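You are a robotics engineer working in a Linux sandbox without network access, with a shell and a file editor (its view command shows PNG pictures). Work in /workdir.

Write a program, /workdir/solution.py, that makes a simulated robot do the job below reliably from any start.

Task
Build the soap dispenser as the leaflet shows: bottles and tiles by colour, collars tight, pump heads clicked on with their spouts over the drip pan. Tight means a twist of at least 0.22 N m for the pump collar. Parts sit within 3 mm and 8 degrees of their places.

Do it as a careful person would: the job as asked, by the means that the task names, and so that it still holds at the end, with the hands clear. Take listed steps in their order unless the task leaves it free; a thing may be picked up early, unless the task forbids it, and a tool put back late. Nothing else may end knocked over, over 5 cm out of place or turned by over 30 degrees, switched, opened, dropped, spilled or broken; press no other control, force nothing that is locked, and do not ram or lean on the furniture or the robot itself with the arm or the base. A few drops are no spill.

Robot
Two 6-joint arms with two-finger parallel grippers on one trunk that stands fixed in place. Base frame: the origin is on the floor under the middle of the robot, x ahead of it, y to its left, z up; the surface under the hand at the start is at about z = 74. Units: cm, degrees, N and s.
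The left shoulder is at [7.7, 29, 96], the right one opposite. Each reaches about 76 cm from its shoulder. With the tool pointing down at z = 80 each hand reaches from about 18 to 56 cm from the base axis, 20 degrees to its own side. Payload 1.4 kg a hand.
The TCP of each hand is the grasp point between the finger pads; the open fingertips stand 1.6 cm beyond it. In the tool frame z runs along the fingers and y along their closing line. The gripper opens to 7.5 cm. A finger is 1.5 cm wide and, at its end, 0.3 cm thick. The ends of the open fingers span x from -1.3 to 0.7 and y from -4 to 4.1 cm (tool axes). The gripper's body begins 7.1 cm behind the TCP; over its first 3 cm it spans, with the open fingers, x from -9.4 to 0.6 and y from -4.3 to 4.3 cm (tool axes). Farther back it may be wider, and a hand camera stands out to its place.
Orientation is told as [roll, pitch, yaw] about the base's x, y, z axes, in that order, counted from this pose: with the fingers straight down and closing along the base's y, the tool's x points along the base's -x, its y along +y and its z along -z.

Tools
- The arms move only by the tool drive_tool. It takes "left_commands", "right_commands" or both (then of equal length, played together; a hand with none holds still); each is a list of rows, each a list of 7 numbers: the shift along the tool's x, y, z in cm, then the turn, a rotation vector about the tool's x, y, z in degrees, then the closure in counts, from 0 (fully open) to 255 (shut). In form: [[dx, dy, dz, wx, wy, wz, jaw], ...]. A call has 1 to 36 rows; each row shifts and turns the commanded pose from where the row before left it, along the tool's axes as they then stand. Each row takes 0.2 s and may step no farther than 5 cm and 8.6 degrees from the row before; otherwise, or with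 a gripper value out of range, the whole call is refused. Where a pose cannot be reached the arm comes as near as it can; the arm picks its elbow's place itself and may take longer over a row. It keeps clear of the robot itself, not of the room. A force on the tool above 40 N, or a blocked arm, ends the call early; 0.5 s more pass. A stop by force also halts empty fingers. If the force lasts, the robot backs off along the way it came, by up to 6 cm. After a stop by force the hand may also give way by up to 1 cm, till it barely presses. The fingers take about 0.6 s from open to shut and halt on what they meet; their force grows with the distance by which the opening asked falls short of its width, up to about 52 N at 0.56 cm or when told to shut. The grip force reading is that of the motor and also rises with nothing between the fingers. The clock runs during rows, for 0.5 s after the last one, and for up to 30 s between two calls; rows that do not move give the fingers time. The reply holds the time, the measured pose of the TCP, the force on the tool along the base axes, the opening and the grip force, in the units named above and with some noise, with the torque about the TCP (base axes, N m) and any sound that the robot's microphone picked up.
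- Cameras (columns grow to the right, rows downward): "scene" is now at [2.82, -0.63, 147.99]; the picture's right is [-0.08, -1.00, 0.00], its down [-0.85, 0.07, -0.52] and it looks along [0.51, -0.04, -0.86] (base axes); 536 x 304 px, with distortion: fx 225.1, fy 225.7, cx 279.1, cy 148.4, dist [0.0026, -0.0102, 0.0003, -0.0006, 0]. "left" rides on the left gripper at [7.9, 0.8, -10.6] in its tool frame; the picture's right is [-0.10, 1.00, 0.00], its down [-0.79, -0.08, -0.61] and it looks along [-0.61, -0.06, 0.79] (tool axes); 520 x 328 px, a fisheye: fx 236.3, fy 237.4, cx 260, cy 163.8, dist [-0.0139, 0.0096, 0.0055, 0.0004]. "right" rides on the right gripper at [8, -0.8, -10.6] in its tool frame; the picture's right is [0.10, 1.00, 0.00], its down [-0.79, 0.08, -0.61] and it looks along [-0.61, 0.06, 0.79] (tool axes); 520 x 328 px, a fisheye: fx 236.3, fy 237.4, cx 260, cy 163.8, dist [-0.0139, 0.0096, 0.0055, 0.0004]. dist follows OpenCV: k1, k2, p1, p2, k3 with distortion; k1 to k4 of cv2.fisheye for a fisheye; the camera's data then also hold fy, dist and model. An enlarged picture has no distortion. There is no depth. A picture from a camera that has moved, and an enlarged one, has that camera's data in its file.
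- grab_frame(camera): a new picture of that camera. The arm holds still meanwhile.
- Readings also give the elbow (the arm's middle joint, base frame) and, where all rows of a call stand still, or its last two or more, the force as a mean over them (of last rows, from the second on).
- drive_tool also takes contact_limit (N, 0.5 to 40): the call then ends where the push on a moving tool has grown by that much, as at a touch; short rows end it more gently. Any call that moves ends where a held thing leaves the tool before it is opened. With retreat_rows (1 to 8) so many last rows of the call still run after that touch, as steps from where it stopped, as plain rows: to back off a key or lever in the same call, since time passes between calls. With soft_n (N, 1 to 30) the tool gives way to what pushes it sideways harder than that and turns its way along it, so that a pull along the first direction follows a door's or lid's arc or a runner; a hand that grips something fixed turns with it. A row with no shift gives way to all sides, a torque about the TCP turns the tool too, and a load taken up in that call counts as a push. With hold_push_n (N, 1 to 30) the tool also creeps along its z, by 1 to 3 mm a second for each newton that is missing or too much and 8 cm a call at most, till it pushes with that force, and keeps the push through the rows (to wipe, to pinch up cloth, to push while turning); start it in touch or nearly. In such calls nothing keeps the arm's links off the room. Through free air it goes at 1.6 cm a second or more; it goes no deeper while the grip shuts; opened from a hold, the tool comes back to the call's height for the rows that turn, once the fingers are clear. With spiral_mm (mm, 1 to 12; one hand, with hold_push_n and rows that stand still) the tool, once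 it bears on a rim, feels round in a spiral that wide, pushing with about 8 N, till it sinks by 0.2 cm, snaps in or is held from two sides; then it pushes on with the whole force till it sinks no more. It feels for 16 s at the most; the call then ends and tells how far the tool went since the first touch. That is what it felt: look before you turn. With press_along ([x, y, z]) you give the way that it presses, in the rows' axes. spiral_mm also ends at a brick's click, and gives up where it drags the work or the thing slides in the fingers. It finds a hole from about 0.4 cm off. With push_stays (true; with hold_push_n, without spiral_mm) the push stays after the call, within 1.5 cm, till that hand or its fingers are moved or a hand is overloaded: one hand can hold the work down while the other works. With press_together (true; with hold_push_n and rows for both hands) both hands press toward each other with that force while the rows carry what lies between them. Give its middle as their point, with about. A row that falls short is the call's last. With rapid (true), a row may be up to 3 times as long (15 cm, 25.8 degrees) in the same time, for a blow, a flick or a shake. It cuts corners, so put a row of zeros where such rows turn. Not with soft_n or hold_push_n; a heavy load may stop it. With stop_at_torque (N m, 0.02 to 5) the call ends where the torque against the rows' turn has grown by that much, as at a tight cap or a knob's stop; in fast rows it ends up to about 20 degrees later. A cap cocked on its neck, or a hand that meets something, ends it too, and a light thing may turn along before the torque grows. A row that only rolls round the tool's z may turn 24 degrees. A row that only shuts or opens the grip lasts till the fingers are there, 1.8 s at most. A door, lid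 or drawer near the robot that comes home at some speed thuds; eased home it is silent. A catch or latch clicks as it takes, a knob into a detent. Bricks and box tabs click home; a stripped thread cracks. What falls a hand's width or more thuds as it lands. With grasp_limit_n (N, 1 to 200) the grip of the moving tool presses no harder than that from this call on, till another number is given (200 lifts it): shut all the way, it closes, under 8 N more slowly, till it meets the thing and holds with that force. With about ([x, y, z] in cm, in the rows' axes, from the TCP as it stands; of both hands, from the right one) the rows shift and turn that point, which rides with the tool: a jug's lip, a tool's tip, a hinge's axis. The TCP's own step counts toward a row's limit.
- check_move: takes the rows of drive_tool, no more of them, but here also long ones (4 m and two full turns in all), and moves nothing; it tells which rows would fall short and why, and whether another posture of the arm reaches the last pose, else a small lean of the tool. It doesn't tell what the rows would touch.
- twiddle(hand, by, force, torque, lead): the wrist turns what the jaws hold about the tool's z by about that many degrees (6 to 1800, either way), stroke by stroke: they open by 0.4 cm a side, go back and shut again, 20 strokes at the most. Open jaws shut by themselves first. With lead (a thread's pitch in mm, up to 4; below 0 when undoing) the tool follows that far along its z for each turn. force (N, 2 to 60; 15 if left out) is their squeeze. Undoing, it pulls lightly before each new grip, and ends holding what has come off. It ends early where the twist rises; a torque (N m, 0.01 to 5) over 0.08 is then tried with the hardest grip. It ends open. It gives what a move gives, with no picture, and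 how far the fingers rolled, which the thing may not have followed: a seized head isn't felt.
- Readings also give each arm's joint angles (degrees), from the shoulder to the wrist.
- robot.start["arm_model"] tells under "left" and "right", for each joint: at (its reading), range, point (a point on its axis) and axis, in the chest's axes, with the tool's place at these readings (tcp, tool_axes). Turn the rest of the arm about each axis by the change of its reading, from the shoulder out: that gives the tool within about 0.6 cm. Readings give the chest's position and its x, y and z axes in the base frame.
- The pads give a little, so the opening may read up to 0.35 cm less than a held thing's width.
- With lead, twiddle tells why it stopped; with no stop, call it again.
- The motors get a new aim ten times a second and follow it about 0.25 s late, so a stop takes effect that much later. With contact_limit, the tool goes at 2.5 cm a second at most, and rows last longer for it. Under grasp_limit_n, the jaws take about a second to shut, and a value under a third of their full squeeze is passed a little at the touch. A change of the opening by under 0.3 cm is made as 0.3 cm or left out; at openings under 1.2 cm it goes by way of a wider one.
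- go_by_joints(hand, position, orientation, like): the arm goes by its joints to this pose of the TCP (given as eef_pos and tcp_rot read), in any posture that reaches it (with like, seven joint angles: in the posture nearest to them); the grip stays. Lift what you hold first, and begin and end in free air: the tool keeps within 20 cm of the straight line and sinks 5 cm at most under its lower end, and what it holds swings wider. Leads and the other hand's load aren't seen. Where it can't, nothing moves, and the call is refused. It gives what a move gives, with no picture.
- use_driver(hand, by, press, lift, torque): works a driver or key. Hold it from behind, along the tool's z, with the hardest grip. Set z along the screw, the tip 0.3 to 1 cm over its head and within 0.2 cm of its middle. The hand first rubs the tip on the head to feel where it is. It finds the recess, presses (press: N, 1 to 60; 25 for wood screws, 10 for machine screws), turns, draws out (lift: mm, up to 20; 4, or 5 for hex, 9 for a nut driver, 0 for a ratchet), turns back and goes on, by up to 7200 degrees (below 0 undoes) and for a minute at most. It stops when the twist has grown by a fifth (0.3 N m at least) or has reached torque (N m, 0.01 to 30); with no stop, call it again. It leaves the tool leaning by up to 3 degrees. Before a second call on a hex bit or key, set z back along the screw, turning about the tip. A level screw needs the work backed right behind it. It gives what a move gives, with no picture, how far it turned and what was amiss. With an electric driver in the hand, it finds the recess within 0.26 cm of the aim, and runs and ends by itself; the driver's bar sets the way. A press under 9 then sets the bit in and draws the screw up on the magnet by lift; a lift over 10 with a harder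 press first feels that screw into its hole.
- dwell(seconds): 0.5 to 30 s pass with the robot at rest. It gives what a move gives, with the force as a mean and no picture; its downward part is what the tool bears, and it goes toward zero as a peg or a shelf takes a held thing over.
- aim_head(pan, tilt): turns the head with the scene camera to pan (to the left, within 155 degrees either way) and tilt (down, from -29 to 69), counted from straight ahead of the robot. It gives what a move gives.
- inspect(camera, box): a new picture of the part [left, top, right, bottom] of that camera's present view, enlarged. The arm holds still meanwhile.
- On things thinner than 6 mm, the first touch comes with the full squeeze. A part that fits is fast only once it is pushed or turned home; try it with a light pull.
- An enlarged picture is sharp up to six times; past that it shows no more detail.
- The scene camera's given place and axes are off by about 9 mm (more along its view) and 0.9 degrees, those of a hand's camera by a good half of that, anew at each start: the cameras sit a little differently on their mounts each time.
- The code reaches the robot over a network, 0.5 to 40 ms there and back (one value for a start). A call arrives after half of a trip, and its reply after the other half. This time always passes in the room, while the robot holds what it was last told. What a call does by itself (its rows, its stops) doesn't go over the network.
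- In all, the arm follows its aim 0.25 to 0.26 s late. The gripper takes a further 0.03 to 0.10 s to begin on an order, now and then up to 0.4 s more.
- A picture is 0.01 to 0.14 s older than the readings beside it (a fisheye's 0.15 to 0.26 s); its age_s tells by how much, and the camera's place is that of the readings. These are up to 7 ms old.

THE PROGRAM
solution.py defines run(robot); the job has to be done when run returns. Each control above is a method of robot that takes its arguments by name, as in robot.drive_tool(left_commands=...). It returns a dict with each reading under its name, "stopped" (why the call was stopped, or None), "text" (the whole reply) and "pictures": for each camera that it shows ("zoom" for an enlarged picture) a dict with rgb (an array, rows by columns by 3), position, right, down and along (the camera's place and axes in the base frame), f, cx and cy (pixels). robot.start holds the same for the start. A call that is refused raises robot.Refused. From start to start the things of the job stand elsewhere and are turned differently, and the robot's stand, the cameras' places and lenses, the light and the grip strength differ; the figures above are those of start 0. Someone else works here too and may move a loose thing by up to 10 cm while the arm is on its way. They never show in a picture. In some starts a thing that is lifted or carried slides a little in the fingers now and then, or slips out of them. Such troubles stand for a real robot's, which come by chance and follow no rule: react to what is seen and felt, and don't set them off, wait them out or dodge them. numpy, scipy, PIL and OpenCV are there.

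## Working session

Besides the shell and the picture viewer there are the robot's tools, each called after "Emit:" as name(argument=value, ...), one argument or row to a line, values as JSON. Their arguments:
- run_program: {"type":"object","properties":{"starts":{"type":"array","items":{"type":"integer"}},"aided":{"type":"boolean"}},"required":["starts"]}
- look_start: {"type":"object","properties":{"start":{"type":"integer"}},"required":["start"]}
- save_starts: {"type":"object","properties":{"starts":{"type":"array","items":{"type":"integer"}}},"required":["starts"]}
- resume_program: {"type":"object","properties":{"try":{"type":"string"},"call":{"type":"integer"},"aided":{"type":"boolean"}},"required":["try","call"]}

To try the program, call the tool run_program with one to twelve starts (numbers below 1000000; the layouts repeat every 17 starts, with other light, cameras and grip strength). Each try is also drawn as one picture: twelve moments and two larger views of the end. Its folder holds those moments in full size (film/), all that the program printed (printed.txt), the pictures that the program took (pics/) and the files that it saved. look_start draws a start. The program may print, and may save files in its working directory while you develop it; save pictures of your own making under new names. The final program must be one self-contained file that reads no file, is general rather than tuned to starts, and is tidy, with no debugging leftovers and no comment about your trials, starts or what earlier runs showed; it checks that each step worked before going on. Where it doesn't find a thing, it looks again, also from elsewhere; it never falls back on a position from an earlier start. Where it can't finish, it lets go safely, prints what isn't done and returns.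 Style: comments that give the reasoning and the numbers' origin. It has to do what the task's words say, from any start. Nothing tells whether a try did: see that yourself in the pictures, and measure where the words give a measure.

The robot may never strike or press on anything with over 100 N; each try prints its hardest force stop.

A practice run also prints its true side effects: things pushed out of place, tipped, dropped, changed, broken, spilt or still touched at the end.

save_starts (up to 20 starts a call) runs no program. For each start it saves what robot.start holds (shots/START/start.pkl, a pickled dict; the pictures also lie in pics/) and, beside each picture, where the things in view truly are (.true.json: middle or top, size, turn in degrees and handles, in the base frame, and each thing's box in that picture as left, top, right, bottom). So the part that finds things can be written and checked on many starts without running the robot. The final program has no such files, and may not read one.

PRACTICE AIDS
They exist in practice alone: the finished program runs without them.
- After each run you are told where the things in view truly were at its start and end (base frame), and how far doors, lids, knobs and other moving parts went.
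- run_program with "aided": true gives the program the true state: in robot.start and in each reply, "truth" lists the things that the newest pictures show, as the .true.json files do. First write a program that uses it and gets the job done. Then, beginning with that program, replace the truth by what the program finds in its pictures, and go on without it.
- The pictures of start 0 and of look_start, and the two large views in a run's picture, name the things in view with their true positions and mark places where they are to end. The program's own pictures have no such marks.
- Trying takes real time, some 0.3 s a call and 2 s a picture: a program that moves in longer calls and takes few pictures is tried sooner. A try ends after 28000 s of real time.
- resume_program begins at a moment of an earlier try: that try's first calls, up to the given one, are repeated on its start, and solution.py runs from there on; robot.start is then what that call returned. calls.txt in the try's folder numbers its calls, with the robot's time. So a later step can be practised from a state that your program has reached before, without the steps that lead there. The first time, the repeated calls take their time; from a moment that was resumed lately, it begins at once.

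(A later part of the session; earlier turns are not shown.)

View /workdir/tmp/m.png

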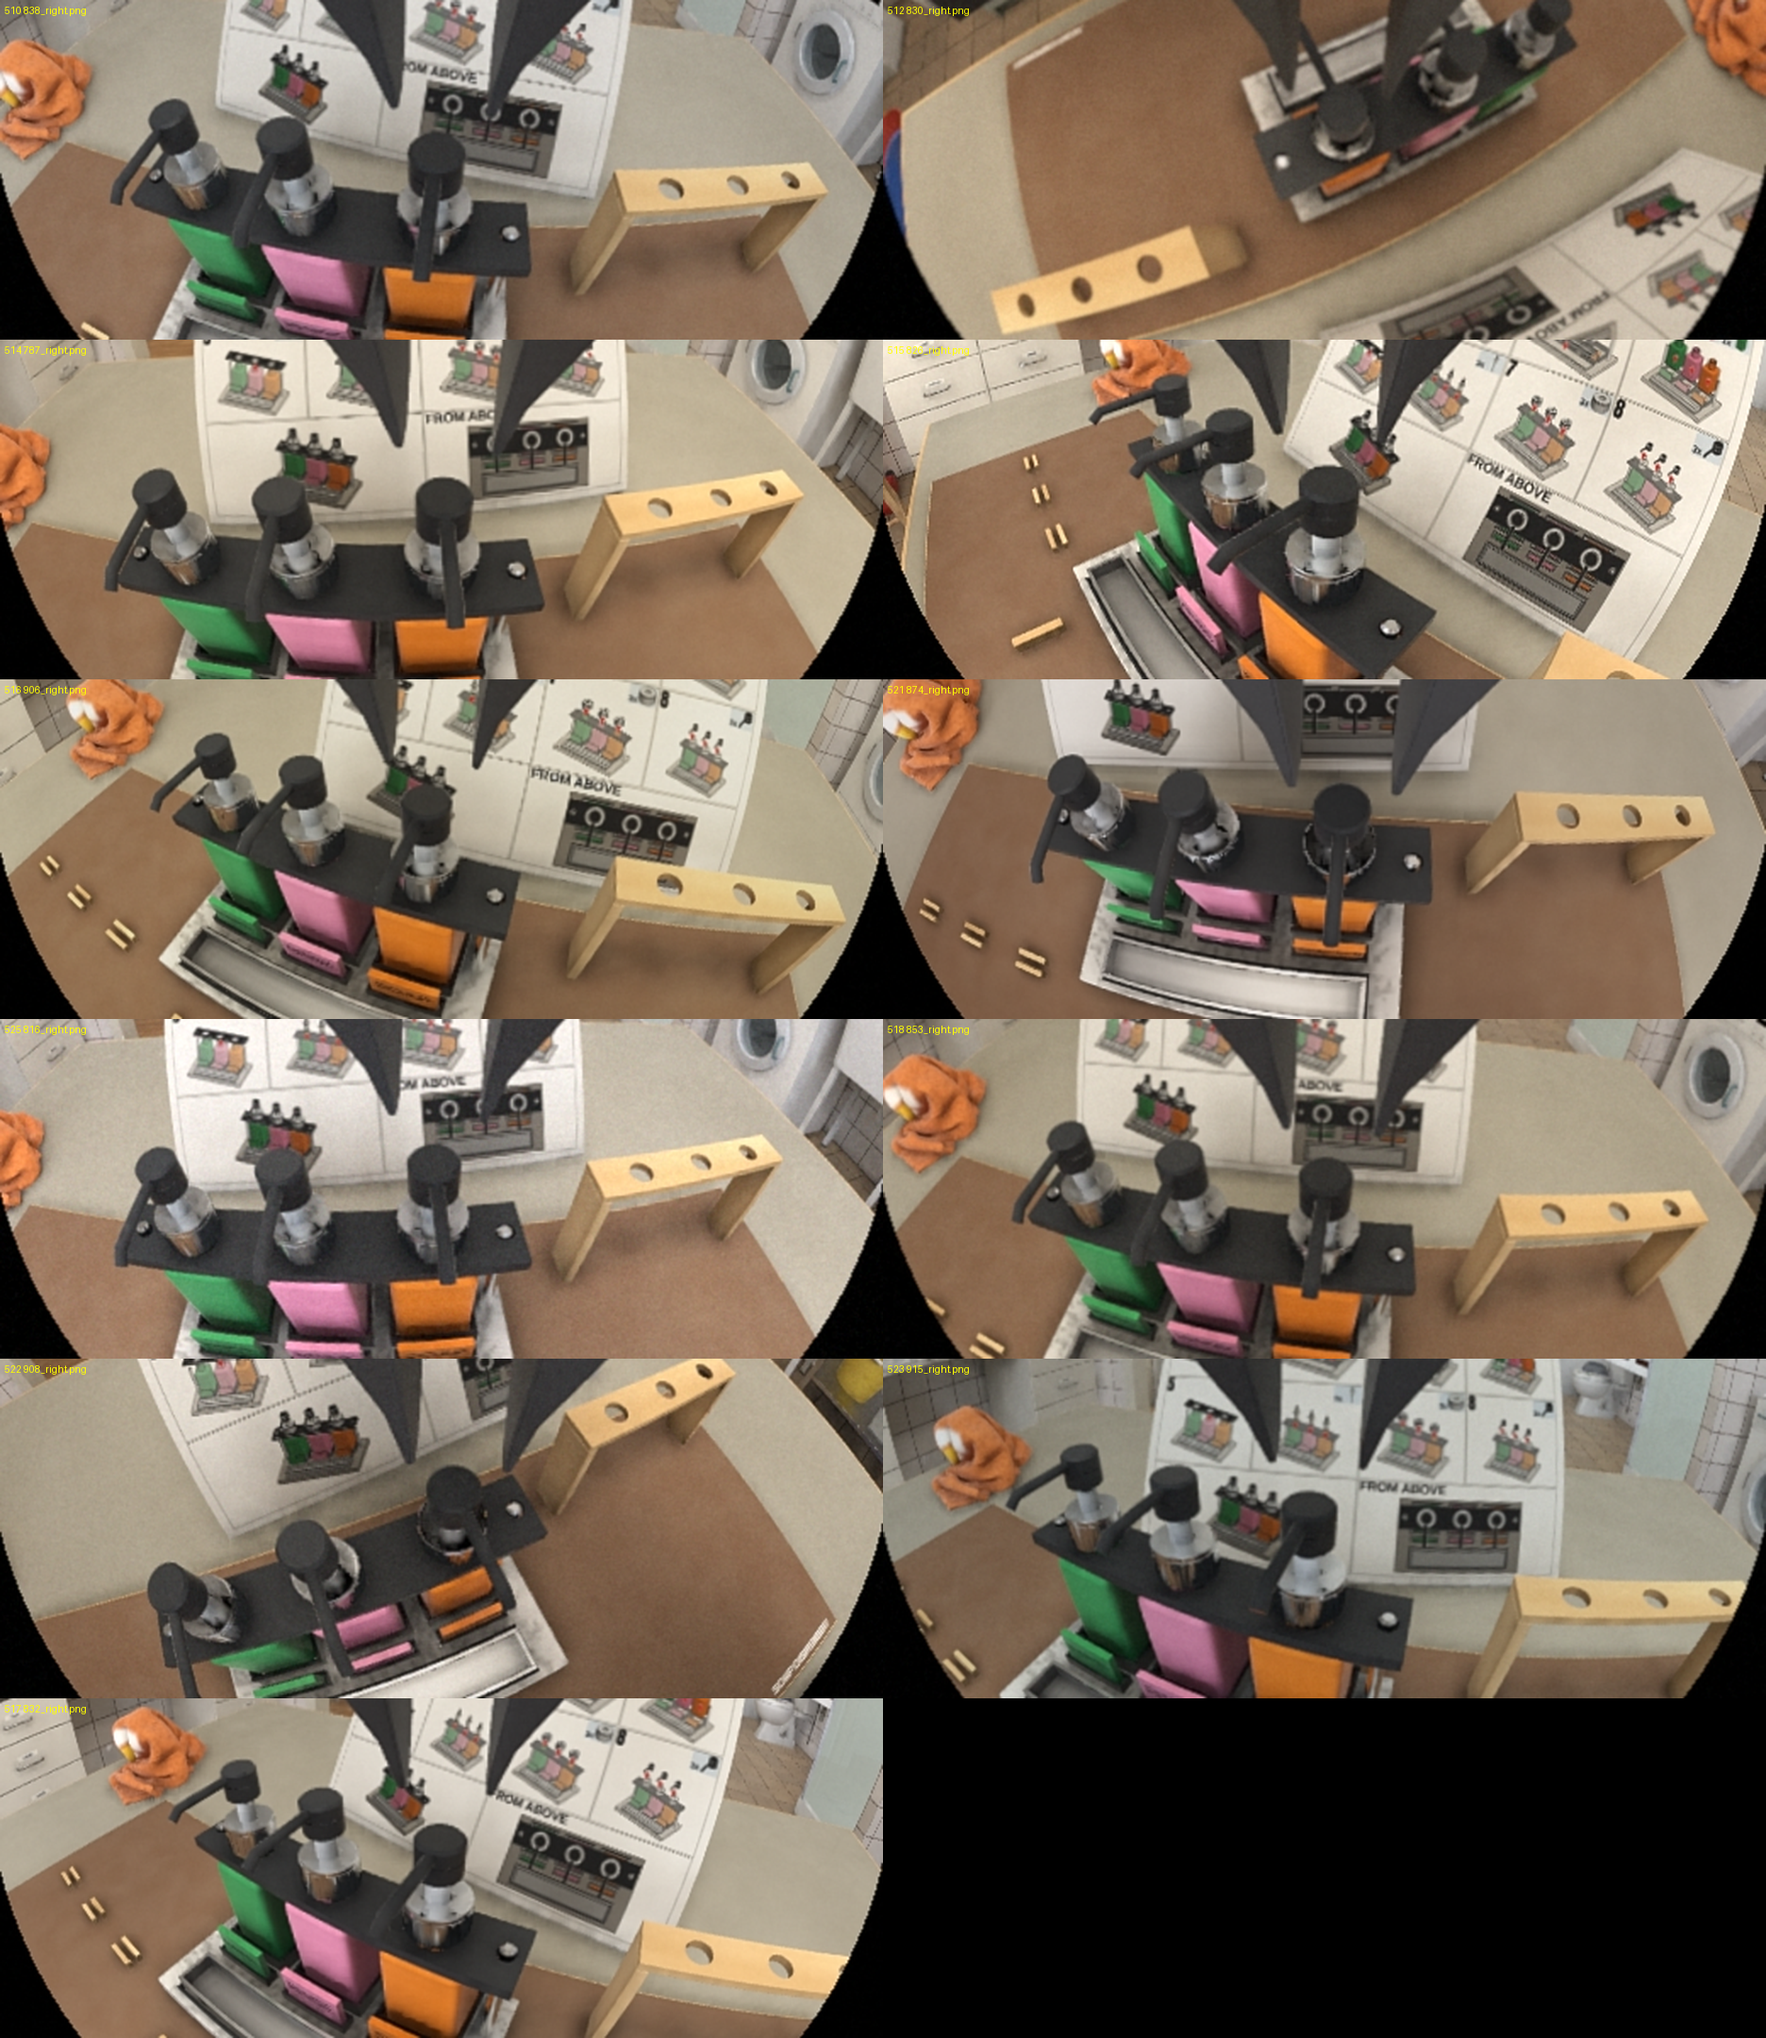

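```bash
cd /workdir && cmp solution.py tmp/solution_053.py && echo identical && python3 -c "import ast;t=ast.parse(open('solution.py').read());print([n.name for n in t.body if getattr(n,'name','')=='run'])" && grep -nE "^(import|from) " solution.py && (grep -nE "\bopen\(|imread|imwrite|pickle|truth" solution.py || echo "no file access, no truth") && wc -l solution.py
```

```text
identical
['run']
1:import itertools
2:import math
4:import cv2
5:import numpy as np
6:from scipy.spatial import ConvexHull
7:from scipy.spatial.transform import Rotation
no file access, no truth
2201 solution.py
```

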